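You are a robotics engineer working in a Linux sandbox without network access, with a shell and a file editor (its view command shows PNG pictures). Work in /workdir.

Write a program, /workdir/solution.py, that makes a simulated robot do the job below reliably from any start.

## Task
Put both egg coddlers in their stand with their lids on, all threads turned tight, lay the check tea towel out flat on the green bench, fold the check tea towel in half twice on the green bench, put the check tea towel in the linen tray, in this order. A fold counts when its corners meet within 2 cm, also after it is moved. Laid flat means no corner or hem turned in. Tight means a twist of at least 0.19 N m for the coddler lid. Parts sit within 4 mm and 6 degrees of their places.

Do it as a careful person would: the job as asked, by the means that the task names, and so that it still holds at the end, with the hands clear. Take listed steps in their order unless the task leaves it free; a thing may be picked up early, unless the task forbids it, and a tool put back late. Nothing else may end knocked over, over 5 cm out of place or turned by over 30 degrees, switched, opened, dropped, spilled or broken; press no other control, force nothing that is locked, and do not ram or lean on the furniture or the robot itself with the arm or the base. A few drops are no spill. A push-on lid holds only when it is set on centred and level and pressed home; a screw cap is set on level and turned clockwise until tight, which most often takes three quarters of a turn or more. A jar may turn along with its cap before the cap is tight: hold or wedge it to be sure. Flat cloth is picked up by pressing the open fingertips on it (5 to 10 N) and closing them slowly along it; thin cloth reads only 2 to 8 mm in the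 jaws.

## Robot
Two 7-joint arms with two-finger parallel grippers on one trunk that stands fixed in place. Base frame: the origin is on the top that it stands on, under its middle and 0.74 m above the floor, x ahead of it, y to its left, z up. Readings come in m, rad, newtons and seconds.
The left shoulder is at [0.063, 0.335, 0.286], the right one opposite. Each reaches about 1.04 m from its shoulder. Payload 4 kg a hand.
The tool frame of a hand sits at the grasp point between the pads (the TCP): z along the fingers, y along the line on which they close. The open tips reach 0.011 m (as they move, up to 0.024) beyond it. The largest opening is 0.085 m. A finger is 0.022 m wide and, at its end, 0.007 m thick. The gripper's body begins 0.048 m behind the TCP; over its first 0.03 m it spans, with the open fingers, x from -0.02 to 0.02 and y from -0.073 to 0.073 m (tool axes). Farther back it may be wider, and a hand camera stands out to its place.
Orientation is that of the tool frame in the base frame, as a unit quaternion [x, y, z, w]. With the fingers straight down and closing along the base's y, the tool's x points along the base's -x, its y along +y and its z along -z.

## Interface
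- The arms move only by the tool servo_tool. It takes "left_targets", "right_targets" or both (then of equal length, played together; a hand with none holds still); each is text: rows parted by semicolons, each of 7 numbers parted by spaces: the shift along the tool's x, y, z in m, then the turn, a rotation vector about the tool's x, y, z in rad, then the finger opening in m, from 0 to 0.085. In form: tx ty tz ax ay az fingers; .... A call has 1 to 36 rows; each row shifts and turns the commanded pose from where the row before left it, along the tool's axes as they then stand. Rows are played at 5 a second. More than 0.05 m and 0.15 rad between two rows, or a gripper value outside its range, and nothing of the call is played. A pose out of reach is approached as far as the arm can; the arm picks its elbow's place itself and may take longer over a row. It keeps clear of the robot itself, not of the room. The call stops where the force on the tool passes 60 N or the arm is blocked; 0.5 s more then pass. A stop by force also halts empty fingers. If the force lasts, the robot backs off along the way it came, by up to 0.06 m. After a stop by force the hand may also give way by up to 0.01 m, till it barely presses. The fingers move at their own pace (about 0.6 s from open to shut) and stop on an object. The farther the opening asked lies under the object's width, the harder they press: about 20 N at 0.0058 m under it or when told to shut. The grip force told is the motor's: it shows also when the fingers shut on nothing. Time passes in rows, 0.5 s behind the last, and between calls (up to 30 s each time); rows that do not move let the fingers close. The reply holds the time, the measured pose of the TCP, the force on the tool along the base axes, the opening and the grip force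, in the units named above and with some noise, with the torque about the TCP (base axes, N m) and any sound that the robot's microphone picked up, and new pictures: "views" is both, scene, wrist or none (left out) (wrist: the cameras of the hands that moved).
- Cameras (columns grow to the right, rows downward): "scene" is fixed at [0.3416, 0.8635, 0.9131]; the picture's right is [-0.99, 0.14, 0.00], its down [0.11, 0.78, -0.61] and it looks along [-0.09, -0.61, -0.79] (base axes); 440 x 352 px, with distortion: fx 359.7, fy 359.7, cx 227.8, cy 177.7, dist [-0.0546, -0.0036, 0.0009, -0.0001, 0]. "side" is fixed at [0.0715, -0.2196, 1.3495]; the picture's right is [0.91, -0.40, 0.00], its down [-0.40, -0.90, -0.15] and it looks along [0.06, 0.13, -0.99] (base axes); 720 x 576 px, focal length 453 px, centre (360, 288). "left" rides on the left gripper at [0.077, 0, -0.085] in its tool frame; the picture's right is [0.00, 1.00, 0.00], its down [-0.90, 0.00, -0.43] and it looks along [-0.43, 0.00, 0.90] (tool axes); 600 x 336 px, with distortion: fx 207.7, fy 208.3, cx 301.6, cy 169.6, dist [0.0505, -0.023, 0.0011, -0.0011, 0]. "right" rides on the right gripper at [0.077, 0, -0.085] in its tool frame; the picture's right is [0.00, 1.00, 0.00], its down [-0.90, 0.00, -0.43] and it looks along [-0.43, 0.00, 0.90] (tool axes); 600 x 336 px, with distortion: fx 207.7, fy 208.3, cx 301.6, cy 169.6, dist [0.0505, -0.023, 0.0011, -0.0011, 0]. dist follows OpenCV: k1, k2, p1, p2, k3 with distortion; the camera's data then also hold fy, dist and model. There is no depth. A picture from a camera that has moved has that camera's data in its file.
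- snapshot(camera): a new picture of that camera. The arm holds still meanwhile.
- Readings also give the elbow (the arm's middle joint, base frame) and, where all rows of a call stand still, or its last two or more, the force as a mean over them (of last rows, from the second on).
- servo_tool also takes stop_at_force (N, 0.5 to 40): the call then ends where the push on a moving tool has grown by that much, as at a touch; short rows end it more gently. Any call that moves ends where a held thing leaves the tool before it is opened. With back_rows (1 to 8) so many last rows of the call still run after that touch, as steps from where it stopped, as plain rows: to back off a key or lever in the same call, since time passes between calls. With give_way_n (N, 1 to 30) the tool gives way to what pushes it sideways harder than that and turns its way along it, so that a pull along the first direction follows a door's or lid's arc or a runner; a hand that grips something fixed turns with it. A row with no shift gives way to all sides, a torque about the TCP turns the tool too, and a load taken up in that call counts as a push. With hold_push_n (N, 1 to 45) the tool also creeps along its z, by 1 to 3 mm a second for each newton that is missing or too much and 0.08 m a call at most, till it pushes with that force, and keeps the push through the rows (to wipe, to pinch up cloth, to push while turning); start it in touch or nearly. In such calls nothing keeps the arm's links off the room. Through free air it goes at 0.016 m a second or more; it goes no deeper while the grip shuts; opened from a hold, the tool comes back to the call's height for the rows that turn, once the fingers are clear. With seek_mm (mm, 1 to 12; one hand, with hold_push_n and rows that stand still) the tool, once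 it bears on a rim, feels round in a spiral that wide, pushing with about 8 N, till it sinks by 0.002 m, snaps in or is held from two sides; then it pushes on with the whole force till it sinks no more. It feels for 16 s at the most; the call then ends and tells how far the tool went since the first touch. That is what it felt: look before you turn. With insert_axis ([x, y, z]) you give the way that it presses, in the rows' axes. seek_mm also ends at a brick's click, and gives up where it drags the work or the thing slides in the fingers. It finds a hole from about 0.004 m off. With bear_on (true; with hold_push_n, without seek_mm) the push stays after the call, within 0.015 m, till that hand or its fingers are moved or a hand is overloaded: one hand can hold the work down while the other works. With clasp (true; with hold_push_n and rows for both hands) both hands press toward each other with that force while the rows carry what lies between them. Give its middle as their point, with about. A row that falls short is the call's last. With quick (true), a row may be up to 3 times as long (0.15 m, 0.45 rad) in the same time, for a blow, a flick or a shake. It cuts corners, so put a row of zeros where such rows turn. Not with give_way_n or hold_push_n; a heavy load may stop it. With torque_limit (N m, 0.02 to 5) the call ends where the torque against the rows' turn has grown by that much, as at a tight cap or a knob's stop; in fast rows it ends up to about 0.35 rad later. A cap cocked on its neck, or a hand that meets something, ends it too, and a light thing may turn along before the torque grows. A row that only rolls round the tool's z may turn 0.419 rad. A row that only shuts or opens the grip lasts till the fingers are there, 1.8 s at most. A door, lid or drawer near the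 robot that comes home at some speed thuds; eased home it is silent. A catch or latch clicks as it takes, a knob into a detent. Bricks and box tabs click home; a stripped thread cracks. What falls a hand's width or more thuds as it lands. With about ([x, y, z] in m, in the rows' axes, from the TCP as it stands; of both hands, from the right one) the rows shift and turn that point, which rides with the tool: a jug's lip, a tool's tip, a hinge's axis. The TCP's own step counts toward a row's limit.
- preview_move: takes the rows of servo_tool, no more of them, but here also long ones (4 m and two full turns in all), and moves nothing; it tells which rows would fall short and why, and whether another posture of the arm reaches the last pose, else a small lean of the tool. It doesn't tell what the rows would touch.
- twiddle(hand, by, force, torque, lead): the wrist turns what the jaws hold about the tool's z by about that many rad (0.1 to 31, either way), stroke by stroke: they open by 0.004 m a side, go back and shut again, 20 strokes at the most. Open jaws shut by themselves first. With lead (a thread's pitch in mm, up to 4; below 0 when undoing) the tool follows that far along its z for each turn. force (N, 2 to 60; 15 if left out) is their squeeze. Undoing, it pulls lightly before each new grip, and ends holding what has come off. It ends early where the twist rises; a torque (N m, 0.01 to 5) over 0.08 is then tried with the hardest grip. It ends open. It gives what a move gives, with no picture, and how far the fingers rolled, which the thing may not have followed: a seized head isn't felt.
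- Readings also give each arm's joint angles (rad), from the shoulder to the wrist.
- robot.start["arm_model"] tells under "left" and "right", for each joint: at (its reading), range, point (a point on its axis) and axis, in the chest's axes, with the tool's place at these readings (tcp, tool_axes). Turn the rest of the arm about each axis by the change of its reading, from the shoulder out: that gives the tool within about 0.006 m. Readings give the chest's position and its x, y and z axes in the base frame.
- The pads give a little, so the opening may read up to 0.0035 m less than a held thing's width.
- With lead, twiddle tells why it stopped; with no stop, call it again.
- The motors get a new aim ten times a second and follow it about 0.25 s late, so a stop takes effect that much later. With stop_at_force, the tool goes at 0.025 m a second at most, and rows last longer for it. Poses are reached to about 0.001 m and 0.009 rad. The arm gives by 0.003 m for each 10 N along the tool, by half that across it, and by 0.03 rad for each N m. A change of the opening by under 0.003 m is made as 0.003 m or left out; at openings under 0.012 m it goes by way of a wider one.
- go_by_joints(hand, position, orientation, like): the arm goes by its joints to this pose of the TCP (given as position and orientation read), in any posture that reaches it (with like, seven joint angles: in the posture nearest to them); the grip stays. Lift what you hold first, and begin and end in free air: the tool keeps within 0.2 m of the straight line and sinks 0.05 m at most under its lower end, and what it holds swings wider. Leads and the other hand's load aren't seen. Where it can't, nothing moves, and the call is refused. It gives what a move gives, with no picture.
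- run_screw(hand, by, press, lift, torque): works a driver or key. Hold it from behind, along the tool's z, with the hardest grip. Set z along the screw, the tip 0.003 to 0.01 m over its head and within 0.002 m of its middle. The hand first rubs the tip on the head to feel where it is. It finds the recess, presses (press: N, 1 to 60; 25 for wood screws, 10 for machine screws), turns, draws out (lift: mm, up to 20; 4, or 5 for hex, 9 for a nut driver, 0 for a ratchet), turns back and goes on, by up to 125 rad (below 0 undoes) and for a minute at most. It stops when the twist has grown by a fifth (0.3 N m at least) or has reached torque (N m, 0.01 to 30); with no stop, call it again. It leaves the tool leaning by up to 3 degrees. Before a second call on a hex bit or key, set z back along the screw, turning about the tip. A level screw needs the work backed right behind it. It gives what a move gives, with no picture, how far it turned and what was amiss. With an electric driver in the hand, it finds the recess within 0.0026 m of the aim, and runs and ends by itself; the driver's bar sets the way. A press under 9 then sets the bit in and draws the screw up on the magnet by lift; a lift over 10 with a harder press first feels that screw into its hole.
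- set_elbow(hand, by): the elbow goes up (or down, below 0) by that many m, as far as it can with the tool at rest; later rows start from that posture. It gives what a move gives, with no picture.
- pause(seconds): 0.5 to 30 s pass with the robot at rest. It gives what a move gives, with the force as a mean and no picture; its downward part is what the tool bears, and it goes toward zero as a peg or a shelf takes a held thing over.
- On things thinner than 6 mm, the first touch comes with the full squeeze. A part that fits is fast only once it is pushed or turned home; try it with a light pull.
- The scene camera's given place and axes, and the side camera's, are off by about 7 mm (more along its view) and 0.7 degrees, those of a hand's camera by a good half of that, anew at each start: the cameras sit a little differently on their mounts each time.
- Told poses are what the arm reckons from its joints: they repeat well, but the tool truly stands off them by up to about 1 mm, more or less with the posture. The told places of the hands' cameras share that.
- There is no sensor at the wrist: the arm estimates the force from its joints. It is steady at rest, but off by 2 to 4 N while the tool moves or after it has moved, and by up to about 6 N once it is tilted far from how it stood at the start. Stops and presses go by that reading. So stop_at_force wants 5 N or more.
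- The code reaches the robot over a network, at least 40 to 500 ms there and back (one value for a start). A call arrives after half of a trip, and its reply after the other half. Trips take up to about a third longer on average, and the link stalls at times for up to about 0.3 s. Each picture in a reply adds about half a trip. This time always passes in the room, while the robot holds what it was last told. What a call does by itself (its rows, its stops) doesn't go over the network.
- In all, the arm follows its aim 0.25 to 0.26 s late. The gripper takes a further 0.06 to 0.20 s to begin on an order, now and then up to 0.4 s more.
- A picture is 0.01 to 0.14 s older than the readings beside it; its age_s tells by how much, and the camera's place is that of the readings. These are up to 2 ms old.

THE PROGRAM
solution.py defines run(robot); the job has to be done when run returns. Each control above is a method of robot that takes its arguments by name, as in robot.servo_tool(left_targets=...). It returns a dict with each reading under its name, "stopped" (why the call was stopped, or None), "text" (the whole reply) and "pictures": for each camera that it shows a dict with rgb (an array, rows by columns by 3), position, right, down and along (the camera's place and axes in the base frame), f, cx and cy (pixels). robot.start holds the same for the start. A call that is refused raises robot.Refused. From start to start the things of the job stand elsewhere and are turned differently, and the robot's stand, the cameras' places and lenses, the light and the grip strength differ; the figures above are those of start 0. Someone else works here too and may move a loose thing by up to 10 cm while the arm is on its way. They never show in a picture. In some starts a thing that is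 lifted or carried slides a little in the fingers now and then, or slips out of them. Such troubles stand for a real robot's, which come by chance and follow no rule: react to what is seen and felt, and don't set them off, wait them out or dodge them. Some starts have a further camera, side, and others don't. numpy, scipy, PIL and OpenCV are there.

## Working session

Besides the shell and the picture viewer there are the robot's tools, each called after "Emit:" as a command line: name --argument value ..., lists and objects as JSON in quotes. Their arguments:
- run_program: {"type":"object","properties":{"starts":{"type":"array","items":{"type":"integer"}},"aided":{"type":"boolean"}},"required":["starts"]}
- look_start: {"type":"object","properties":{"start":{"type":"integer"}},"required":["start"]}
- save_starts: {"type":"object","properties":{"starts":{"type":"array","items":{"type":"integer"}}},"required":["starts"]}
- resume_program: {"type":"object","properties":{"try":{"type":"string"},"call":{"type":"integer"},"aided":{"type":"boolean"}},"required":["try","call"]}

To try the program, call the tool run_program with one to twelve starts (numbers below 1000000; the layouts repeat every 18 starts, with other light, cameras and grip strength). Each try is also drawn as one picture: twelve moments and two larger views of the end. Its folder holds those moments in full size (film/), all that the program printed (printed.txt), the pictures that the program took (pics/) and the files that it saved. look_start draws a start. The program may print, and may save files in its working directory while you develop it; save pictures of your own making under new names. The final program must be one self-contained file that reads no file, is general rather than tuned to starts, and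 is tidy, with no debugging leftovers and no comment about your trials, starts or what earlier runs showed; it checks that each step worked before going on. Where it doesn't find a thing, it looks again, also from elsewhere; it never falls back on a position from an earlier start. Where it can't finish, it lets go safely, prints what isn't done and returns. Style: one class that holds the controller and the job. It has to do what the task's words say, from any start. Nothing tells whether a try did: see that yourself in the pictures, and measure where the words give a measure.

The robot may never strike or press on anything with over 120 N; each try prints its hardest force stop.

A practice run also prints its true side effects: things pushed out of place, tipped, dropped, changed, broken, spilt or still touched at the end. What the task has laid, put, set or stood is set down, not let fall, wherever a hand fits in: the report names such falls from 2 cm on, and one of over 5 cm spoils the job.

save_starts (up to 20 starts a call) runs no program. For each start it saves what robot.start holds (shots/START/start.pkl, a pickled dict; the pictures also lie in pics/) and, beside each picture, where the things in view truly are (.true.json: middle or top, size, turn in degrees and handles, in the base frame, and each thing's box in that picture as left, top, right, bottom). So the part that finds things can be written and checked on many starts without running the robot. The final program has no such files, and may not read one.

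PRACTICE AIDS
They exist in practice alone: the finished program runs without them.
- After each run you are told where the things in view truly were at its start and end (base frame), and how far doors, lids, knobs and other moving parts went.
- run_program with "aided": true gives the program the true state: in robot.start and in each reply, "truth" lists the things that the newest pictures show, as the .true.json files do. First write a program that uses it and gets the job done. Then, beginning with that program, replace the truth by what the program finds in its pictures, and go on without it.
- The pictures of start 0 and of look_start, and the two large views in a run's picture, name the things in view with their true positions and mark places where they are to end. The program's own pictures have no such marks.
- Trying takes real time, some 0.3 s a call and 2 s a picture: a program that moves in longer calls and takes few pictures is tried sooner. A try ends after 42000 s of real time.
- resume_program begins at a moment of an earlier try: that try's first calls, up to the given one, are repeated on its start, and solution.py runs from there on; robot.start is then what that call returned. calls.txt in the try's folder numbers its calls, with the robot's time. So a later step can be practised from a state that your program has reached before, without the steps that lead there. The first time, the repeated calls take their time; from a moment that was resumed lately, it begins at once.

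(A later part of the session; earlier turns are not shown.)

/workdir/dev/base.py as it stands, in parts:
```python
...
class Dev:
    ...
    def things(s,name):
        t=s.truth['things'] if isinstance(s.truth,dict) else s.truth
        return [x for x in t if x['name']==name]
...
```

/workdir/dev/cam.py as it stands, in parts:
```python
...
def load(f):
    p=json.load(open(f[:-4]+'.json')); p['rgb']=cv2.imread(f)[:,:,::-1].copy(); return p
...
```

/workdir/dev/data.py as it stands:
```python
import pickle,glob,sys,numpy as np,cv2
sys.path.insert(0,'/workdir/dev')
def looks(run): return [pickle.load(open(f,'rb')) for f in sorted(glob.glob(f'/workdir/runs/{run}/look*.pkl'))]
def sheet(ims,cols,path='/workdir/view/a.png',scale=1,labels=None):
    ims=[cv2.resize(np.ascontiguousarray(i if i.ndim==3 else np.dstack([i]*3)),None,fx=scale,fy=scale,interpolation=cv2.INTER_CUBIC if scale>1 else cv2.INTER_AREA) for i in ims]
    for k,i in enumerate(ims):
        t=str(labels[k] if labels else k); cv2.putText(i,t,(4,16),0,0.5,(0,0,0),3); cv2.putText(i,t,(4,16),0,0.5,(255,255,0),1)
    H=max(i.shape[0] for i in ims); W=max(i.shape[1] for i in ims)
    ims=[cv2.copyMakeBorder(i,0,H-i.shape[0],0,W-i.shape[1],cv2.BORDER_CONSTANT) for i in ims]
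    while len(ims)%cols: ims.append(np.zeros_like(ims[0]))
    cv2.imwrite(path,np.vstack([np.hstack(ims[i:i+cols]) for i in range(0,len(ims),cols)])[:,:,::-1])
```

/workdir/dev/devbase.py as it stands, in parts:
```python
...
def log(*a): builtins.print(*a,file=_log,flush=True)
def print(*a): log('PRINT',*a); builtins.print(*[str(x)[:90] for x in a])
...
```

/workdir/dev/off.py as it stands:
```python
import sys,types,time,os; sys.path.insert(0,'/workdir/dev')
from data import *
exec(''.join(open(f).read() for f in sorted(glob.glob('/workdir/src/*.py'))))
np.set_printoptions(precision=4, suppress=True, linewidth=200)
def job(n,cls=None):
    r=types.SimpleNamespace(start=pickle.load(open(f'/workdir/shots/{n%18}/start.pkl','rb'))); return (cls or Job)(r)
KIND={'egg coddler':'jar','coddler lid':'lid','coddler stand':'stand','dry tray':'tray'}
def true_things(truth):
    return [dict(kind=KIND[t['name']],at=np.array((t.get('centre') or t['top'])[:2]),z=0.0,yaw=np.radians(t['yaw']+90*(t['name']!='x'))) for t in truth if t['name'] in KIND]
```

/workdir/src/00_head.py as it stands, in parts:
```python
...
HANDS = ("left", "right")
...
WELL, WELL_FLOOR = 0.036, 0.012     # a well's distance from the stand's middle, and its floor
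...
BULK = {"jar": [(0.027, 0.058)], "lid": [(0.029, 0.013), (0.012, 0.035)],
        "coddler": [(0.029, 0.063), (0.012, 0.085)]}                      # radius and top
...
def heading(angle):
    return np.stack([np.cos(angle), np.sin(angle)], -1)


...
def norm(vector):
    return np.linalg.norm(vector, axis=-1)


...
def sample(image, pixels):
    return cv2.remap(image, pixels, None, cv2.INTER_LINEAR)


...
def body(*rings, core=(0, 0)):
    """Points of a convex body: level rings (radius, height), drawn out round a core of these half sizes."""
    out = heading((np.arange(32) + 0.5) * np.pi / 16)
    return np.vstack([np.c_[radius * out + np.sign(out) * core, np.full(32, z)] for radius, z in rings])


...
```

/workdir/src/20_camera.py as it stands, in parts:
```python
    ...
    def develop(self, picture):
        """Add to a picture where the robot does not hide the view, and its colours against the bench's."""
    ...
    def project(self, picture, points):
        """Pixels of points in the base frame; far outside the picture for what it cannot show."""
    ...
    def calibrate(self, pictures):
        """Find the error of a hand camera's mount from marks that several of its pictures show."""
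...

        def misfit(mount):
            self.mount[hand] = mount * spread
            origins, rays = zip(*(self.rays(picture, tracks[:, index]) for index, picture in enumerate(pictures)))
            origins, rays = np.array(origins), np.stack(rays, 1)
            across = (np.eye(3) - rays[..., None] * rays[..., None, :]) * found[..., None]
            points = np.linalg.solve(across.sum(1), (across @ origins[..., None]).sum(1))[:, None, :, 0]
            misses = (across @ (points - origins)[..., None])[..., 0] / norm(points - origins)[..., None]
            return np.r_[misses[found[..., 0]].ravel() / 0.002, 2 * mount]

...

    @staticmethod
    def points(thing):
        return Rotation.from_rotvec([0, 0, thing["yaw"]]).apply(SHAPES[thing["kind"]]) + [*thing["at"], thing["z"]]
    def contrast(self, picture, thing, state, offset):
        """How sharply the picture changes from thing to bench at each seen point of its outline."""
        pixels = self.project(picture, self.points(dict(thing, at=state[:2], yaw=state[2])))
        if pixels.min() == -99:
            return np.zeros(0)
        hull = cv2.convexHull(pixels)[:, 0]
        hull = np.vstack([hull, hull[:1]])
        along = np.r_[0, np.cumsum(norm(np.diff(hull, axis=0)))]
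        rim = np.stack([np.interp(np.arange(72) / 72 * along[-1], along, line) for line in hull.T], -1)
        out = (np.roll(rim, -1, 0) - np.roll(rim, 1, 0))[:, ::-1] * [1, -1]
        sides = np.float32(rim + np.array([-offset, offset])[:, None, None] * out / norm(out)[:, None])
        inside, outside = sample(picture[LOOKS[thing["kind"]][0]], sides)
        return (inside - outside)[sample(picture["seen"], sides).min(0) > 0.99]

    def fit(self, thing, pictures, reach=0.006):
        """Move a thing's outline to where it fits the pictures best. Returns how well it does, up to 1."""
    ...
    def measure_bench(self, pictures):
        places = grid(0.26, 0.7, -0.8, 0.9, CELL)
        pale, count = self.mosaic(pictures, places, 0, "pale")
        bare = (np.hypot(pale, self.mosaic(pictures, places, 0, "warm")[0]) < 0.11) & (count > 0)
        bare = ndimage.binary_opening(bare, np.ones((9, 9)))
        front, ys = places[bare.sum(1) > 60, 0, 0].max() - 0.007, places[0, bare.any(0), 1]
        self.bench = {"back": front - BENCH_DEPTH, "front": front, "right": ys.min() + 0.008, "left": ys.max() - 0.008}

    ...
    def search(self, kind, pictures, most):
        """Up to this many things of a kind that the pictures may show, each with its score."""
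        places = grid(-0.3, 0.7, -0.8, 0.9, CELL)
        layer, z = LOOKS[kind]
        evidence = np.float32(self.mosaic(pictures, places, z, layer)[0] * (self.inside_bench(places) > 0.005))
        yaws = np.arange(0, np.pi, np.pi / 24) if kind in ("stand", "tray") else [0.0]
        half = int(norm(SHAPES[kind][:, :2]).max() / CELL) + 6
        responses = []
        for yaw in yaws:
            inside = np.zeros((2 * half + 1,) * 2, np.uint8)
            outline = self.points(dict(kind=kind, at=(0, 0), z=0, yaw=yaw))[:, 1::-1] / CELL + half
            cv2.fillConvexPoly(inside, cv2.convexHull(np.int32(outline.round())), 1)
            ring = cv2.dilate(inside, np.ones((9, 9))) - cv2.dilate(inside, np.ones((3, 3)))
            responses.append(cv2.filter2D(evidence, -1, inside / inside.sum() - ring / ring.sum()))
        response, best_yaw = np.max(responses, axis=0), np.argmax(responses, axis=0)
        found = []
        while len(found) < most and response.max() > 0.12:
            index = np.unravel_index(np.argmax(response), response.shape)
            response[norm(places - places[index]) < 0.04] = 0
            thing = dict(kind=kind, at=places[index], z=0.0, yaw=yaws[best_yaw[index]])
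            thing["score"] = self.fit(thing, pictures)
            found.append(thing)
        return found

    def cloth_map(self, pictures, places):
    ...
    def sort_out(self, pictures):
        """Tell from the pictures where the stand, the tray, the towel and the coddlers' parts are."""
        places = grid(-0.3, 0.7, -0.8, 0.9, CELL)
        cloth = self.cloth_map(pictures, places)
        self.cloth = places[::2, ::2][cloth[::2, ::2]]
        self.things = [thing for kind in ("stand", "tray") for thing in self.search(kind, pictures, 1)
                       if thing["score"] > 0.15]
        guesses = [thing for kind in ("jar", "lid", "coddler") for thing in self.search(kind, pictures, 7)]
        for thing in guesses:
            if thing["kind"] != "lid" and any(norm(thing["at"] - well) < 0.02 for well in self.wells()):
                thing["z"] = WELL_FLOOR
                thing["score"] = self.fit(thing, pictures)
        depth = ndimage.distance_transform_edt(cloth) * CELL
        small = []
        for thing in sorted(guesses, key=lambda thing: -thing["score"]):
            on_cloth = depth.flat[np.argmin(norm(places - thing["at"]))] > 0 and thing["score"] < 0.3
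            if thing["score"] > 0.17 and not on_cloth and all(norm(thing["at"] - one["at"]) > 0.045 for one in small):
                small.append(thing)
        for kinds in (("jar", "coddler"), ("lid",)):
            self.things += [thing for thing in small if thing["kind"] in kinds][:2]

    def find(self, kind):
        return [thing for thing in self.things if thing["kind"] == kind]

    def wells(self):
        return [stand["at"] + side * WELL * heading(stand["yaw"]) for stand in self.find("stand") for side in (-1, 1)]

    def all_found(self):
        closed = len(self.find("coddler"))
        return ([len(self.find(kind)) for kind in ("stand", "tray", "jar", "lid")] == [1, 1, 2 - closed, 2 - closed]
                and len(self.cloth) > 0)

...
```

```bash
cd /workdir
grep -h "survey" runs/010_start36/log.txt | sed -n 2,4p | sed 's/.*}//' ; for n in 37 38 39 40 42 43 45 47 48 49 51; do echo == $n; grep -E "calibrated" runs/010_start$n/log.txt | tr '\n' ' '; echo;  grep -h "survey" runs/010_start$n/log.txt | sed 's/.*}//' | sed -n '1p;3p'; done; grep -E "pressed|turned|stopped" runs/010_start37/log.txt | cut -c1-220 | head -20
```

```text
 stand [0.9 0.2] (0.78) tray [-2.8 -0.9] (0.60) coddler [1.6 0.1] (0.45) jar [3.9 0.2] (0.44) lid [2.5 1.2] (0.55) lid [ -30.8 -444.4] (0.31)
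 stand [ 1.2 -0.3] (0.77) tray [-2.7 -1.1] (0.60) coddler [ 1.3 -0.2] (0.45) jar [3.3 0. ] (0.45) lid [2.4 0.5] (0.56) lid [ -35.3 -447.4] (0.31)
 stand [ 1.2 -0.8] (0.77) tray [-4.9 -2. ] (0.61) coddler [ 1.3 -0.3] (0.44) jar [ 2.6 -0. ] (0.43) lid [2.4 0.4] (0.55) lid [ -34.6 -446.8] (0.31)
== 37
calibrated 5 [ 2.7354  3.2789 -6.1355 -3.4562  4.0599 -2.0247] calibrated 5 [ 3.5293  1.8951  1.4731 -6.1197  2.8068  8.5075] 
 stand [-0.4  0.2] (0.70) tray [-0.2 -0.2] (0.70) jar [-1.2  1.3] (0.58) jar [-0.7  0.6] (0.57) lid [ 0.1 -0.2] (0.59) lid [-1.2  0.9] (0.59)
 stand [-0.7  0.4] (0.69) tray [ 0.4 -1.1] (0.71) jar [-2.1  1.5] (0.57) coddler [-0.2  0.1] (0.53) lid [-2.3  0.4] (0.68)
== 38
calibrated 5 [-0.8844 -6.509  -0.6116 -2.5465 -3.3283  1.4131] calibrated 5 [ 0.9687 -1.5852  3.1499 -2.3729 -1.7138 -0.8765] 
 stand [0.1 1. ] (0.67) tray [-2.2 -1.7] (0.55) jar [0.6 1.2] (0.48) jar [ 1.1 -0.3] (0.35) lid [-0.6  1.2] (0.51) lid [1.3 0.7] (0.41)
 stand [0.2 0.5] (0.66) tray [-0.9 -1.3] (0.53) jar [0.8 0.8] (0.49) coddler [0.7 0.1] (0.36) lid [-0.1  0.8] (0.49)
== 39
calibrated 5 [  7.8779  -3.3586   1.2368  -2.4815   1.2919 -15.2987] calibrated 5 [ 0.242  -0.5878 -4.0495  0.2779  2.3113 -2.6649] 
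 stand [ 0.8 -0.1] (0.71) tray [3.5 0.6] (0.74) jar [0.5 0.8] (0.62) jar [1.  0.2] (0.54) lid [1.9 0.4] (0.64) lid [1.5 0.1] (0.63)
 stand [ 0.4 -0.1] (0.77) tray [3.8 0.3] (0.75) coddler [1.3 0.8] (0.62) jar [0.6 0.6] (0.53) lid [2.  0.9] (0.67)
== 40
calibrated 5 [  4.0412  -2.1058   3.2763 -10.8521  -6.8033   6.6975] calibrated 4 [ 2.8067  1.2012 -7.0263  0.1279  1.9537  7.1168] 
 stand [-0.   0.6] (0.68) tray [-0.1  0.7] (0.54) jar [0.4 0.5] (0.51) jar [ 0.2 -2. ] (0.44) lid [ 1.1 -1.1] (0.47) lid [ 0.7 -1. ] (0.44)
 stand [ 0.3 -0.3] (0.71) tray [-0.  1.] (0.53) jar [ 0.6 -0.6] (0.53) coddler [-0.6 -1.7] (0.45) lid [ 0.9 -1.1] (0.48) lid [-195.5 -290.1] (0.36)
== 42
calibrated 5 [ 2.7536  1.5662 -9.1918 -5.2724 -5.1059 -1.7435] calibrated 5 [-0.4584 -3.6353 -1.527   7.8798  0.5215 -7.6355] 
 stand [0.4 0.5] (0.77) tray [-0.4 -2.9] (0.56) jar [ 0.3 -0.7] (0.58) jar [ 0.9 -0.6] (0.49) lid [ 0.5 -0.3] (0.58) lid [ 0.3 -0.5] (0.57)
 stand [0.6 0.1] (0.79) tray [-1.9 -5.1] (0.55) jar [0.5 0. ] (0.57) coddler [ 0.8 -0. ] (0.56) lid [ 0.7 -0.1] (0.60)
== 43
calibrated 5 [ 3.9758 -0.4484 -6.1396  2.321   5.9187 -3.5065] calibrated 5 [ 1.2609 -1.1919  1.8559  1.9587 15.2224  8.562 ] 
 stand [0.3 0.4] (0.75) tray [-0.4 -1.1] (0.68) coddler [-0.9  1.4] (0.63) jar [-1.5 -1. ] (0.55) lid [-0.2 -2.6] (0.62) lid [ 1.2 -2.3] (0.60)
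 stand [ 0.  -0.1] (0.72) tray [-1.4 -2.3] (0.60) jar [-3.3  0.9] (0.60) jar [-1.1  0.2] (0.49) lid [ 0.2 -2. ] (0.50) lid [-0.  -0.7] (0.47)
== 45
calibrated 5 [-0.6688  1.6835 -1.8271 -6.1373  0.3942 -2.8904] calibrated 5 [ 1.8659  0.1159 -0.5687 -6.3786 -4.6057 -5.2501] 
 stand [-1.8  0.3] (0.66) tray [-1.3 -3.7] (0.61) jar [-1.7 -0.7] (0.52) jar [-0.6 -0.2] (0.42) lid [-1.7 -0.5] (0.53) lid [-2.  -0.8] (0.50)
 stand [-1.6  0.5] (0.67) tray [-1.1 -3.3] (0.61) jar [-1. -0.] (0.49) coddler [-0.9  0.2] (0.48) lid [-0.8 -0.7] (0.58) lid [-102.4 -198. ] (0.33)
== 47
calibrated 5 [ 1.1683  0.171  -4.2493 -6.1432  2.5611 -0.2463] calibrated 5 [  4.8036  -1.0535   7.3368 -14.0548  -1.3933   3.2776] 
 stand [0.6 0.5] (0.76) tray [ 0.1 -2.9] (0.59) jar [0.1 0.8] (0.58) jar [1.4 1.1] (0.53) lid [2.3 0.3] (0.54) lid [1.2 0.8] (0.52)
 stand [1.  0.2] (0.75) tray [ 0.2 -2.9] (0.59) jar [1.4 1.6] (0.52) coddler [ 0.8 -0.3] (0.49) lid [1.1 0.6] (0.57) lid [-185.3 -183.5] (0.35)
== 48
calibrated 4 [-1.2046  0.1252  2.6223 -0.2965 -6.2515  1.1096] calibrated 4 [ -0.7587  -1.0732 -27.3984 -12.7307  -0.2802 -13.5483] 
 stand [-5.6 -0.6] (0.47) tray [-5.8  0.3] (0.57) jar [-176.  -72.] (0.38) jar [  -5.6 -127.8] (0.35)
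 stand [-4.1  1.4] (0.40) tray [11.4 -5.1] (0.24) jar [-174.8  -71.1] (0.28) jar [  -3.1 -127. ] (0.21)
== 49
calibrated 5 [-0.9386 -0.143  -5.0025 -3.162   6.252   4.5727] calibrated 5 [ 0.8675 -4.4332  8.754  -3.5915  2.573   3.1224] 
 stand [ 0.2 -1.7] (0.71) tray [-1.2 -5.1] (0.52) jar [ 0.8 -0.8] (0.49) jar [ 1.1 -0.8] (0.49) lid [-0.2 -1.4] (0.62) lid [ 1.1 -1.1] (0.49)
 stand [ 0.3 -1.5] (0.71) tray [-1.3 -4.8] (0.52) jar [ 0.5 -0.7] (0.47) coddler [ 0.5 -1.1] (0.47) lid [ 0.7 -1.2] (0.60)
== 51
calibrated 5 [-0.4392  1.4291 -0.6026 -8.5087  6.91   -3.7703] calibrated 5 [-0.3297 -0.752   2.3736  0.4621  5.5019  1.0228] 
 stand [-0.5  1. ] (0.71) tray [ 0.  -0.3] (0.63) jar [0.3 1.1] (0.55) jar [ 0.7 -0.7] (0.51) lid [ 0.2 -0.6] (0.59) lid [-0.   0.5] (0.55)
 stand [-0.5  0.5] (0.75) tray [ 0.  -0.1] (0.63) coddler [-0.2  0.7] (0.56) jar [-0.2  0.8] (0.54) lid [-0.1 -0.6] (0.64) lid [ -85.3 -385.7] (0.35)
  [42] stopped: stopped in row 7 (left hand): the force on the tool changed by as much as was asked; the commanded pose now li
[50] 89s pressed [ 0.386   0.1405  0.0919  2.1723 -0.0045] gap 0.0235 24.5 F [-3.4, 2.0, 18.5] Mz 0.18 jar [0.385, 0.141, 0.029] 0 lid [0.385, 0.141, 0.07] tilt 0 rel 214
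[51] 98s turned [ 0.3898  0.1375  0.0894  3.0595 -0.0122] gap 0.0235 24.9 F [3.9, -0.3, 19.0] Mz -0.01 jar [0.389, 0.137, 0.029] 0 lid [0.389, 0.137, 0.068] tilt 0 rel 142
[61] 119s pressed [ 0.3909  0.1364  0.0893  2.1696 -0.0062] gap 0.0235 25.1 F [-7.0, 4.1, 43.7] Mz 0.08 jar [0.389, 0.138, 0.029] 0 lid [0.389, 0.138, 0.068] tilt 0 rel 142
[62] 128s turned [ 0.3933  0.1308  0.0879  3.0655 -0.0161] gap 0.0235 24.9 F [-1.6, -3.0, 44.4] Mz 0.45 jar [0.391, 0.131, 0.029] 0 lid [0.391, 0.131, 0.067] tilt 0 rel 34
[81] 157s pressed [ 0.3917  0.1307  0.0943  2.1561 -0.0018] gap 0.0235 24.6 F [-3.9, 2.8, 19.9] Mz 0.18 jar [0.391, 0.131, 0.029] 0 lid [0.391, 0.131, 0.067] tilt 0 rel 33
[82] 165s turned [ 0.3935  0.1289  0.0877  3.0556 -0.0061] gap 0.0235 24.5 F [-1.0, 1.3, 20.6] Mz 0.34 jar [0.392, 0.129, 0.029] 0 lid [0.392, 0.129, 0.067] tilt 0 rel 34
[92] 187s pressed [ 0.3935  0.1283  0.0882  2.1589 -0.0072] gap 0.0235 24.5 F [-5.9, 2.4, 46.0] Mz 0.21 jar [0.393, 0.129, 0.029] 0 lid [0.393, 0.129, 0.067] tilt 0 rel 34
[93] 196s turned [ 0.3931  0.1247  0.088   3.0516 -0.0001] gap 0.0235 25.1 F [-5.2, -0.6, 44.4] Mz 0.39 jar [0.385, 0.125, 0.029] 0 lid [0.385, 0.125, 0.067] tilt 0 rel 34
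[112] 224s pressed [ 0.3859  0.1249  0.0919  2.1427 -0.0024] gap 0.0235 24.6 F [-4.9, 0.9, 18.8] Mz 0.14 jar [0.386, 0.125, 0.029] 0 lid [0.386, 0.125, 0.067] tilt 0 rel 34
[113] 233s turned [ 0.3874  0.1231  0.0877  3.0275 -0.0079] gap 0.0235 24.4 F [-0.1, 1.1, 20.4] Mz 0.26 jar [0.386, 0.123, 0.029] 0 lid [0.386, 0.123, 0.067] tilt 0 rel 34
[123] 254s pressed [ 0.3882  0.122   0.0879  2.1427 -0.0037] gap 0.0235 25.2 F [-7.6, 3.1, 44.8] Mz 0.38 jar [0.387, 0.123, 0.029] 0 lid [0.387, 0.123, 0.067] tilt 0 rel 34
  [124] stopped: stopped in row 17 (left hand): the force on the tool passed its limit at 60 N (the readings are from after the
[124] 263s turned [ 0.3877  0.1128  0.0882 -2.7695  0.0046] gap 0.0235 24.4 F [-0.5, -0.1, 0.7] Mz 0.1 jar [0.378, 0.108, 0.029] 1 lid [0.378, 0.108, 0.067] tilt 1 rel 34
  [148] stopped: stopped in row 6 (left hand): the force on the tool changed by as much as was asked; the commanded pose now li
[156] 314s pressed [0.4002 0.1998 0.0914 2.3316 0.0029] gap 0.0235 24.6 F [-4.1, 2.6, 19.7] Mz 0.24 jar [0.4, 0.2, 0.029] 0 lid [0.4, 0.2, 0.067] tilt 0 rel 34
[157] 323s turned [ 0.4017  0.1979  0.0878 -3.0596 -0.0041] gap 0.0235 24.5 F [0.6, 0.5, 21.5] Mz 0.3 jar [0.401, 0.198, 0.029] 0 lid [0.401, 0.198, 0.067] tilt 0 rel 34
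[166] 341s pressed [ 0.4019  0.1974  0.0879  2.3315 -0.0018] gap 0.0235 25.4 F [-9.2, 1.6, 44.4] Mz 0.12 jar [0.4, 0.198, 0.029] 0 lid [0.4, 0.198, 0.067] tilt 0 rel 34
[167] 349s turned [ 0.4028  0.1949  0.0876 -3.0636  0.0021] gap 0.0235 24.8 F [-5.1, 0.1, 43.9] Mz 0.39 jar [0.394, 0.194, 0.029] 0 lid [0.394, 0.194, 0.067] tilt 0 rel 34
[187] 380s pressed [ 0.3958  0.194   0.0925  2.3055 -0.0035] gap 0.0241 24.9 F [-3.2, 0.9, 18.9] Mz 0.05 jar [0.395, 0.194, 0.029] 0 lid [0.395, 0.194, 0.067] tilt 0 rel 34
```

```bash
cd /workdir && cat > /tmp/a1.py <<'EOF'
exec(open('/workdir/dev/off.py').read())
L=looks('010_start48')
print([(p['hand'][0],p['call']) for p in L[:14]])
sheet([p['rgb'] for p in L[:12] if p['hand']=='left'][:4]+[looks('010_start36')[k]['rgb'] for k in (20,21)],2)
EOF
python3 /tmp/a1.py; cat /tmp/s1.py
```

```text
[('r', 2), ('l', 4), ('r', 6), ('r', 9), ('r', 11), ('l', 16), ('l', 18), ('l', 22), ('r', 23), ('l', 25), ('l', 27), ('l', 29), ('l', 31), ('l', 33)]
exec(open('/workdir/dev/off.py').read())
for run in sorted(glob.glob('/workdir/runs/009_*')):
    run=os.path.basename(run); j=job(int(run[9:])); L=[j.develop(l) for l in looks(run)]; T=true_things(L[-1]['truth'])
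    t0=time.time()
    j.measure_bench(L[:2])
    try: j.calibrate([L[k] for k in (1,7,8,9,10)]); j.calibrate([L[k] for k in (0,2,3,4,5)])
    except RuntimeError as e: print(e)
    P=[L[k] for k in (0,10,1,7,6)]
    j.measure_bench(P); j.sort_out(P); b=np.array([t for t in L[-1]['truth'] if t['name']=='green bench'][0]['top'])
    out=[]
    for t in j.things:
        u=min(T,key=lambda u:norm(u['at']-t['at'])); out.append('%s%s %.0f(%.2f)'%(t['kind'][0],'' if u['kind']==t['kind'] else '!!',1000*norm(u['at']-t['at']),t['score']))
    print(run,j.all_found(),np.round(1000*(np.array(list(j.bench.values()))-[b[0]-.34,b[0]+.34,b[1]-.59,b[1]+.59])),len(j.cloth),*out,'%.1fs'%(time.time()-t0))
```

View /workdir/view/a.png

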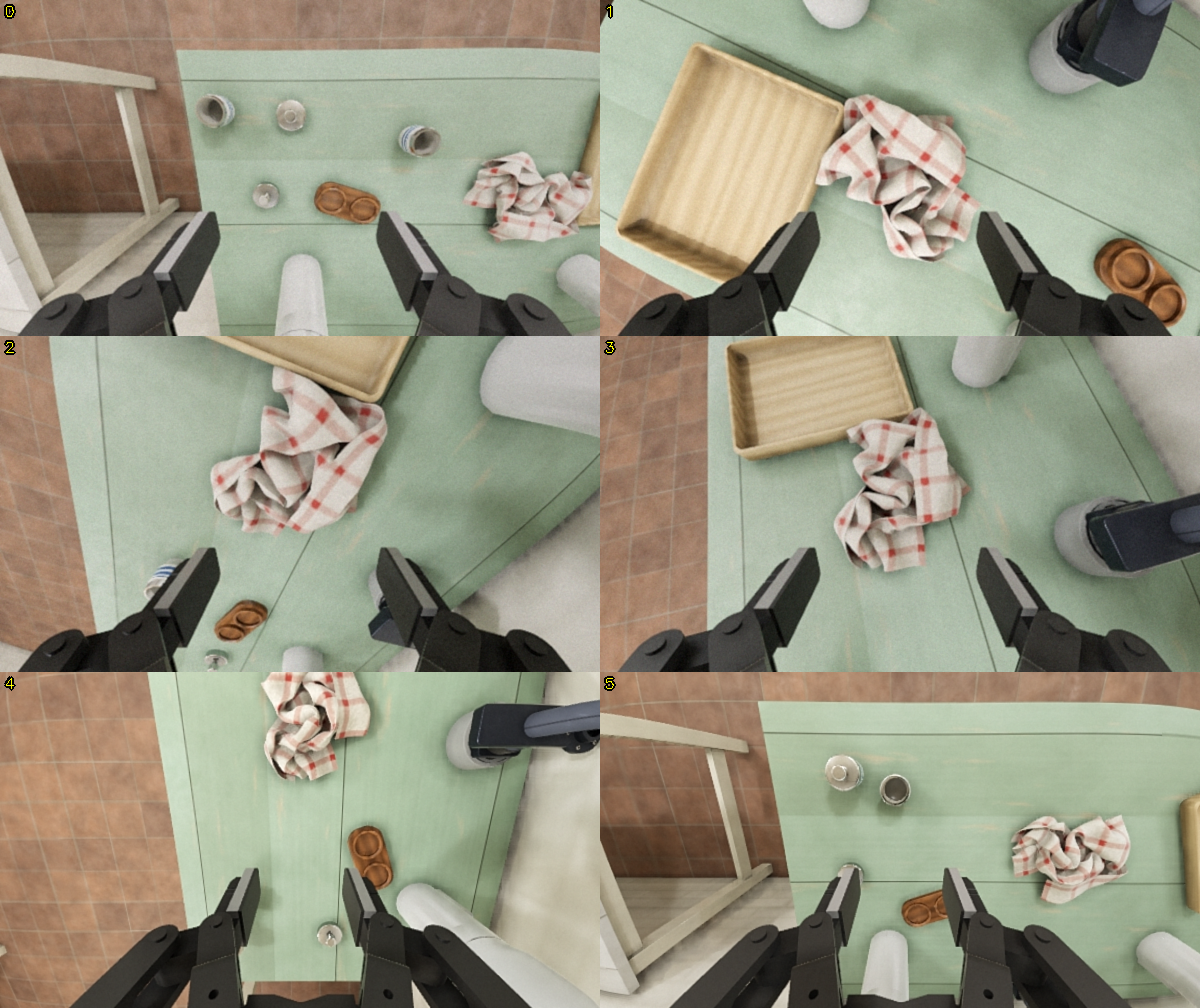

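```bash
cd /workdir && python3 - <<'EOF'
p='src/20_camera.py'; s=open(p).read()
old=s[s.index("        def misfit(mount):"):s.index("    @staticmethod\n    def points")]
new='''        def misfit(mount, scale):
            self.mount[hand] = mount * spread
            origins, rays = zip(*(self.rays(picture, tracks[:, index]) for index, picture in enumerate(pictures)))
            origins, rays = np.array(origins), np.stack(rays, 1)
            across = (np.eye(3) - rays[..., None] * rays[..., None, :]) * found[..., None]
            points = np.linalg.solve(across.sum(1), (across @ origins[..., None]).sum(1))[:, None, :, 0]
            misses = (across @ (points - origins)[..., None])[..., 0] / norm(points - origins)[..., None]
            misses = misses[found[..., 0]].ravel() / 0.002
            return np.r_[np.sign(misses) * scale * np.sqrt(np.log1p((misses / scale) ** 2)), PRIOR * mount]

        mount = np.zeros(6)
        for scale in SCALES:
            mount = optimize.least_squares(misfit, mount, args=(scale,)).x
        self.mount[hand] = mount * spread

'''
s=s.replace(old,new); open(p,'w').write(s)
EOF
cat > /tmp/c2.py <<'EOF'
exec(open('/workdir/dev/off.py').read())
res={}
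for run in sorted(glob.glob('/workdir/runs/010_*')):
    run=os.path.basename(run); j=job(int(run[9:])); L=looks(run)
    k=[i for i,p in enumerate(L) if p['hand']=='right' and i>3 and L[i-1]['hand']=='left'][0]
    L=[j.develop(l) for l in L[:k+5]]; T=true_things(L[-1]['truth'])
    j.measure_bench(L[:2]); C=[p for p in L[:k] if p['hand']=='left']; S=L[k+1:k+5]
    line=run[9:]
    for PRIOR,SCALES in ((2,(5,1)),(4,(5,1)),(2,(1,)),(1e3,(1,))):
        j.mount['left']=np.zeros(6); j.calibrate(C); e=[]
        for t in T:
            if t['kind'] in('jar','lid'):
                for p in S:
                    u=dict(t); sc=j.fit(u,[p])
                    if sc>0.35: e.append(norm(u['at']-t['at']))
        line+=' | %5.1f %5.1f  %.1f'%(1000*j.mount['left'][2],1000*j.mount['left'][3],1000*np.median(e))
    print(line,flush=True)
EOF
python3 /tmp/c2.py
```

```text
36 |  -0.0  -2.2  2.7 |  -0.2  -1.7  2.7 |  -0.0  -2.2  2.7 |  -0.0  -0.0  3.1
37 |   1.5  -5.8  2.0 |   1.4  -5.4  2.0 |   1.5  -5.8  2.0 |  -0.0  -0.0  7.7
38 |   2.8  -1.6  1.4 |   2.2  -0.1  1.8 |   2.8  -1.6  1.4 |   0.0   0.0  2.2
39 |  -3.7   0.4  1.8 |  -3.2   0.7  1.8 |  -3.7   0.4  1.8 |  -0.0   0.0  2.5
40 |  -5.0  -1.1  1.8 |  -3.4  -2.0  2.2 |  -5.0  -1.1  1.7 |  -0.0  -0.0  4.3
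42 |  -1.6   6.8  1.4 |  -1.4   5.8  1.5 |  -1.6   6.8  1.4 |  -0.0   0.0  6.4
43 |   1.7   1.6  3.4 |   1.2   0.8  2.8 |   1.7   1.6  3.5 |  -0.0   0.0  6.9
45 |  -0.2  -3.4  1.7 |   0.2  -1.6  2.2 |  -0.2  -3.4  1.7 |  -0.0  -0.0  3.8
47 |   7.1 -10.6  2.2 |   6.4  -7.0  2.9 |   7.1 -10.6  2.2 |  -0.0  -0.0  7.5
48 |   0.2  -0.9  3.1 |  -0.0  -0.5  3.2 |   0.2  -0.9  3.3 |  -0.0  -0.0  3.7
49 |   7.7  -2.4  1.7 |   5.6  -0.5  1.5 |   7.7  -2.4  1.7 |  -0.0   0.0  6.1
51 |   2.0   0.3  1.2 |   1.2   0.1  1.3 |   2.0   0.3  1.2 |  -0.0   0.0  2.9
```

```bash
cd /workdir && python3 - <<'EOF'
p='src/20_camera.py'; s=open(p).read()
s=s.replace("def misfit(mount, scale):","def misfit(mount):")
s=s.replace("np.r_[np.sign(misses) * scale * np.sqrt(np.log1p((misses / scale) ** 2)), PRIOR * mount]","np.r_[np.sign(misses) * np.sqrt(np.log1p(misses ** 2)), 2 * mount]")
s=s.replace('''        mount = np.zeros(6)
        for scale in SCALES:
            mount = optimize.least_squares(misfit, mount, args=(scale,)).x
        self.mount[hand] = mount * spread
''','''        self.mount[hand] = optimize.least_squares(misfit, np.zeros(6)).x * spread
''')
s=s.replace("out / norm(out)[:, None])","out / (norm(out)[:, None] + 1e-9))")
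open(p,'w').write(s)
EOF
cat > /tmp/s2.py <<'EOF'
exec(open('/workdir/dev/off.py').read())
import re
sets=[]
for run in sorted(glob.glob('/workdir/runs/010_*')):
    run=os.path.basename(run); j=job(int(run[9:])); L=looks(run)
    k=[i for i,p in enumerate(L) if p['hand']=='right' and i>3 and L[i-1]['hand']=='left']
    D=[j.develop(l) for l in L[:k[0]]]; j.measure_bench(D[:2])
    for h in HANDS: j.calibrate([p for p in D if p['hand']==h])
    calls=[int(x) for x in re.findall(r'^\[(\d+)\] survey',open(f'/workdir/runs/{run}/log.txt').read(),re.M)]
    for a in k[:3]:
        end=min(c for c in calls if c>L[a]['call'])
        sets.append((run,dict(j.mount),dict(j.bench),[p for p in L[a:] if p['call']<=end]))
pickle.dump(sets,open('/tmp/sets.pkl','wb')); print(len(sets))
EOF
python3 /tmp/s2.py
cat > /tmp/s3.py <<'EOF'
exec(open('/workdir/dev/off.py').read())
rows=[]
for run,mount,bench,P in pickle.load(open('/tmp/sets.pkl','rb')):
    j=job(int(run[9:])); j.mount=mount; j.bench=bench; P=[j.develop(p) for p in P]
    tr=P[-1]['truth']; lids=[t['centre'] for t in tr if t['name']=='coddler lid']; jars=[t['centre'] for t in tr if t['name']=='egg coddler']
    T=[('lid',l) for l in lids if l[2]<0.03]+[('coddler' if any(norm(np.array(l[:2])-c[:2])<0.01 for l in lids) else 'jar',c) for c in jars]
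    for kind in ('jar','lid','coddler'):
        for t in j.search(kind,P,7):
            if t['score']<0.15: continue
            k,c=min(T,key=lambda u:norm(t['at']-u[1][:2])); d=norm(t['at']-c[:2])
            e=np.concatenate([j.contrast(p,t,np.r_[t['at'],0],2.5) for p in P])
            z={'jar':0.058,'coddler':0.063,'lid':0.012}[kind]
            ring=lambda r,z:np.c_[t['at']+r*heading(np.arange(24)*np.pi/12),np.full(24,z)][None]
            lt=[];wm=[];dk=[]
            for p in P:
                a=j.project(p,np.vstack([ring(r,z) for r in (0.004,0.01,0.016)])); b=j.project(p,ring(0.055,0))
                if sample(p['seen'],a).min()>0.99 and sample(p['seen'],b).mean()>0.6:
                    lt.append(np.median(sample(p['light'],a))-np.median(sample(p['light'],b)[sample(p['seen'],b)>0.99])); wm.append(np.percentile(sample(p['warm'],a),90)); dk.append(np.std(sample(p['warm'],a)))
            rows.append((kind,k if d<0.03 else 'none',t['score'],np.percentile(e,25),np.mean(lt) if lt else np.nan,np.mean(wm) if wm else np.nan,np.mean(dk) if dk else np.nan))
np.set_printoptions(precision=2)
for a in ('jar','coddler','lid'):
    for b in ('jar','coddler','lid','none'):
        v=np.array([r[2:] for r in rows if r[:2]==(a,b)])
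        if len(v): print(a,'on',b,len(v),*[np.nanpercentile(v[:,i],[0,50,100]) for i in range(5)])
EOF
python3 /tmp/s3.py
```

```text
36
jar on jar 50 [0.35 0.5  0.64] [0.28 0.4  0.56] [-1.01 -0.63 -0.17] [0.08 0.14 0.18] [0.01 0.02 0.03]
jar on coddler 22 [0.3  0.39 0.43] [0.06 0.19 0.31] [-0.17 -0.11  0.02] [0.09 0.12 0.16] [0.02 0.04 0.06]
jar on lid 45 [0.21 0.3  0.46] [0.   0.   0.33] [-0.14 -0.06  0.02] [0.02 0.1  0.13] [0.02 0.03 0.05]
jar on none 36 [0.15 0.19 0.29] [-0.04  0.    0.58] [-0.15  0.13  0.23] [0.06 0.14 0.3 ] [0.02 0.06 0.1 ]
coddler on jar 40 [0.3  0.43 0.65] [0.1  0.27 0.58] [-1.01 -0.6  -0.16] [0.07 0.15 0.18] [0.01 0.02 0.03]
coddler on coddler 22 [0.35 0.51 0.61] [0.25 0.4  0.5 ] [-0.16 -0.1  -0.02] [0.09 0.13 0.15] [0.02 0.04 0.05]
coddler on lid 16 [0.21 0.25 0.33] [0.   0.   0.01] [-0.12 -0.04  0.02] [0.05 0.09 0.12] [0.02 0.03 0.05]
coddler on none 15 [0.16 0.21 0.27] [-0.04 -0.02  0.01] [0.03 0.13 0.25] [0.09 0.17 0.24] [0.03 0.07 0.11]
lid on jar 49 [0.24 0.38 0.52] [0.01 0.14 0.48] [-1.   -0.46 -0.03] [-0.06  0.13  0.22] [0.01 0.06 0.09]
lid on coddler 21 [0.15 0.28 0.31] [-0.03  0.03  0.13] [-0.31 -0.15 -0.02] [0.06 0.08 0.17] [0.02 0.05 0.08]
lid on lid 50 [0.41 0.56 0.68] [0.34 0.47 0.59] [-0.23 -0.15 -0.05] [0.08 0.12 0.15] [0.02 0.04 0.05]
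lid on none 131 [0.17 0.23 0.36] [-0.11 -0.01  0.05] [-0.27  0.05  0.21] [0.03 0.17 0.37] [0.01 0.07 0.13]
```

```bash
cd /workdir && python3 - <<'EOF'
p='src/20_camera.py'; s=open(p).read()
s=s.replace('''            thing["score"] = self.fit(thing, pictures)
            found.append(thing)
        return found
''','''            if kind in ("jar", "coddler") and any(norm(thing["at"] - well) < 0.02 for well in self.wells()):
                thing["z"] = WELL_FLOOR
            self.fit(thing, pictures)
            thing["score"] = self.likeness(thing, pictures)
            found.append(thing)
        return found

    def likeness(self, thing, pictures):
        """High where the outline shows nearly all round. A dark middle is a jar's mouth, and no lid."""
        state = np.r_[thing["at"], thing["yaw"]]
        edges = np.concatenate([self.contrast(picture, thing, state, 2.5) for picture in pictures])
        if len(edges) < 20:
            return 0.0
        score = (edges.mean() + np.percentile(edges, 25)) / 2 * min(1, len(edges) / 72)
        if thing["kind"] in ("lid", "coddler"):
            top = body((0.012, BULK[thing["kind"]][0][1]), (0.055, 0)).reshape(2, -1, 3) + [*thing["at"], thing["z"]]
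            shades = []
            for picture in pictures:
                pixels = self.project(picture, top)
                if sample(picture["seen"], pixels).mean() > 0.85:
                    shades.append(np.diff(np.median(sample(picture["light"], pixels), axis=1))[0])
            score -= 0.5 * max(0, np.mean(shades or [0]) - 0.3)
        return score
''')
old=s[s.index("        self.things = [thing for kind in (\"stand\", \"tray\")"):s.index("    def find(self")]
new='''        self.things = [thing for kind in ("stand", "tray") for thing in self.search(kind, pictures, 1)
                       if thing["score"] > 0.15]
        guesses = [thing for kind in ("jar", "lid", "coddler") for thing in self.search(kind, pictures, 7)]
        small = []
        for thing in sorted(guesses, key=lambda thing: -thing["score"]):
            if thing["score"] > 0.18 and all(norm(thing["at"] - one["at"]) > 0.045 for one in small):
                small.append(thing)
        self.things += [thing for thing in small if thing["kind"] != "lid"][:2]
        self.things += [thing for thing in small if thing["kind"] == "lid"][:len(self.find("jar"))]

'''
s=s.replace(old,new); open(p,'w').write(s)
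EOF
cat > /tmp/s4.py <<'EOF'
exec(open('/workdir/dev/off.py').read())
for run,mount,bench,P in pickle.load(open('/tmp/sets.pkl','rb')):
    j=job(int(run[9:])); j.mount=mount; j.bench=bench; P=[j.develop(p) for p in P]
    tr=P[-1]['truth']; lids=[t['centre'] for t in tr if t['name']=='coddler lid']; jars=[t['centre'] for t in tr if t['name']=='egg coddler']
    T=[('lid',l) for l in lids if l[2]<0.03]+[('coddler' if any(norm(np.array(l[:2])-c[:2])<0.01 for l in lids) else 'jar',c) for c in jars]
    j.sort_out(P); out=[]; bad=not j.all_found()
    for t in j.things[2:]:
        k,c=min(T,key=lambda u:norm(t['at']-u[1][:2])); d=norm(t['at']-c[:2]); bad|=k!=t['kind'] or d>0.005
        out.append('%s%s %.0f(%.2f)'%(t['kind'][0],'' if k==t['kind'] else '!!',1000*d,t['score']))
    print(run[9:],*(out if bad else ['ok %.2f'%min(t['score'] for t in j.things)]),end='; ')
EOF
python3 /tmp/s4.py; python3 /tmp/s1.py | cut -c1-150
```

```text
36 ok 0.39; 36 ok 0.41; 36 ok 0.38; 37 ok 0.49; 37 ok 0.48; 37 ok 0.47; 38 ok 0.32; 38 ok 0.31; 38 ok 0.34; 39 ok 0.50; 39 ok 0.49; 39 ok 0.48; 40 ok 0.38; 40 ok 0.36; 40 ok 0.33; 42 ok 0.44; 42 ok 0.50; 42 ok 0.50; 43 ok 0.49; 43 ok 0.49; 43 ok 0.51; 45 ok 0.35; 45 ok 0.40; 45 ok 0.37; 47 ok 0.47; 47 ok 0.44; 47 ok 0.45; 48 ok 0.33; 48 ok 0.34; 48 ok 0.33; 49 ok 0.43; 49 ok 0.40; 49 ok 0.41; 51 ok 0.45; 51 ok 0.45; 51 ok 0.46; 009_start18 True [ 2.  2. -4. -4.] 520 s 1(0.69) t 3(0.44) j 0(0.44) j 1(0.40) l 0(0.54) l 1(0.53) 3.9s
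009_start20 True [ 0.  0.  2. -2.] 456 s 1(0.70) t 2(0.43) j 0(0.49) j 1(0.35) l 1(0.53) l 0(0.41) 3.6s
009_start21 True [0. 0. 4. 0.] 529 s 1(0.69) t 3(0.43) j 1(0.38) j 1(0.35) l 1(0.46) l 1(0.43) 3.2s
009_start22 True [ 0.  0.  0. -4.] 546 s 2(0.63) t 1(0.48) j 2(0.43) j 1(0.37) l 0(0.42) l 0(0.42) 3.2s
009_start23 True [-2. -2.  2. -2.] 539 s 1(0.75) t 2(0.60) j 1(0.56) j 1(0.47) l 1(0.60) l 1(0.53) 4.1s
009_start24 True [ 2.  2.  0. -4.] 569 s 1(0.61) t 1(0.59) j 2(0.44) j 1(0.35) l 2(0.53) l 1(0.45) 3.4s
009_start26 True [-2. -2.  0. -4.] 622 s 1(0.74) t 2(0.50) j 1(0.55) j 2(0.46) l 1(0.58) l 0(0.54) 4.0s
009_start28 True [2. 2. 4. 0.] 570 s 0(0.63) t 2(0.47) j 1(0.42) j 1(0.39) l 1(0.48) l 1(0.45) 3.9s
009_start31 True [ 2.  2. -2. -2.] 522 s 0(0.70) t 2(0.56) j 1(0.43) j 2(0.42) l 1(0.57) l 2(0.47) 3.9s
009_start32 True [ 2.  2. -2. -2.] 533 s 1(0.67) t 2(0.62) j 2(0.54) j 1(0.42) l 1(0.60) l 1(0.47) 2.6s
009_start34 True [2. 2. 2. 2.] 578 s 3(0.61) t 2(0.69) j 3(0.56) j 3(0.48) l 4(0.59) l 4(0.59) 3.3s
009_start35 True [ 0.  0.  0. -4.] 501 s 2(0.63) t 1(0.54) j 2(0.42) j 2(0.34) l 2(0.55) l 1(0.51) 3.0s
```

```bash
cd /workdir && python3 - <<'EOF'
import re,glob
for f in sorted(glob.glob('runs/010_*/log.txt')):
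    out=[];prev=None
    for l in open(f):
        m=re.search(r'(pressed|turned) \[(.*?)\] gap \S+ (\S+) F \[(.*?)\] Mz (\S+) jar.*tilt (\d+) rel (\d+)',l)
        if m:
            z=float(m[2].split()[2]); F=float(m[4].split(',')[2]); rel=int(m[7])
            if m[1]=='pressed': prev=rel;z0=z
            else: out.append('%dN d%d M%.2f z%.1f'%(F,(rel-prev)%360,float(m[5]),1000*z))
    print(f[14:16],' | '.join(out[:7]))
EOF
grep -h "lid set\|held off" runs/010_*/log.txt | cut -c1-45 | tr '\n' ';'
```

```text
36 18N d292 M-0.05 z91.5 | 46N d249 M0.52 z88.2
37 19N d288 M-0.01 z89.4 | 44N d252 M0.45 z87.9 | 20N d1 M0.34 z87.7 | 44N d0 M0.39 z88.0 | 20N d0 M0.26 z87.7 | 0N d0 M0.10 z88.2 | 21N d0 M0.30 z87.8
38 16N d305 M0.17 z89.6 | 41N d234 M0.41 z87.8 | 21N d0 M0.16 z88.0 | 45N d0 M0.48 z87.9 | 20N d0 M0.29 z87.9 | 42N d0 M0.36 z87.9 | 18N d359 M0.13 z87.8
39 18N d291 M0.05 z91.2 | 45N d250 M0.43 z88.0 | 19N d0 M0.24 z88.1 | 44N d0 M0.28 z88.1 | 19N d0 M0.22 z88.0 | 44N d0 M0.48 z88.0 | 18N d0 M0.20 z88.2
40 17N d273 M-0.09 z90.2 | 45N d265 M0.05 z87.9 | 18N d1 M-0.03 z87.8 | 1N d1 M-0.22 z88.1 | 18N d0 M0.14 z88.0 | -1N d0 M-0.03 z88.7 | 19N d0 M0.09 z88.0
42 18N d299 M0.04 z90.7 | 43N d242 M0.30 z88.0 | 19N d359 M0.23 z88.1 | 43N d1 M0.43 z88.0 | 18N d0 M0.33 z88.1 | 46N d0 M0.43 z88.1 | 17N d1 M0.18 z88.2
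43 23N d279 M0.04 z89.2 | 18N d245 M0.08 z87.6 | 44N d17 M0.26 z86.9 | 17N d359 M0.16 z87.4 | 45N d0 M0.32 z86.9 | 22N d1 M0.25 z87.2 | 43N d0 M0.37 z87.0
45 18N d305 M0.08 z91.0 | 42N d235 M0.39 z87.6 | 20N d359 M0.20 z87.7 | 44N d0 M0.34 z87.6 | 19N d0 M0.14 z87.7 | 42N d1 M0.46 z87.4
47 18N d301 M0.20 z89.6 | 44N d239 M0.46 z87.9
48 
49 22N d126 M-0.12 z90.7 | 18N d289 M-0.04 z89.0 | 45N d123 M0.09 z87.8 | 19N d0 M0.10 z88.0 | 43N d359 M-0.06 z87.8 | 19N d359 M0.18 z87.8 | 49N d0 M0.00 z87.7
51 19N d301 M-0.05 z91.9 | 43N d238 M0.22 z88.2
[40] 84s held off [-0.0005  0.0003] [ 0.486  ;[43] 88s lid set 0.0042 [0.4566 0.3958 0.0982;[39] 75s held off [ 0.0001 -0.0003] [ 0.3845 ;[42] 80s lid set -0.0009 [ 0.3858  0.1414  0.;[40] 79s held off [ 0.0005 -0.0003] [0.3918 0;[43] 83s lid set -0.0005 [0.3909 0.2674 0.093;[40] 80s held off [0.0008 0.0004] [0.4301 0.0;[43] 85s lid set -0.0003 [0.431  0.0916 0.093;[40] 77s held off [ 0.0016 -0.0001] [ 0.3708 ;[43] 81s lid set 0.0057 [0.372  0.1837 0.0997;[50] 108s held off [0.0008 0.0001] [0.3875 0.;[53] 113s lid set 0.0000 [0.3608 0.3406 0.094;[52] 107s held off [ 0.0014 -0.0007] [ 0.3923;[55] 111s lid set -0.0001 [ 0.3927  0.0774  0;[49] 90s held off [0.0001 0.0006] [ 0.3684  0;[52] 94s lid set -0.0006 [ 0.3407  0.2204  0.;[49] 104s held off [ 0.0004 -0.0002] [ 0.361 ;[52] 110s lid set 0.0002 [ 0.4012  0.1789  0.;[50] 108s held off [0.002  0.0007] [ 0.2803  ;[53] 113s lid set -0.0003 [ 0.3197  0.4992  0;[49] 90s held off [-0.001   0.0004] [0.493  0;[52] 94s lid set 0.0000 [0.4402 0.38   0.094 ;
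```

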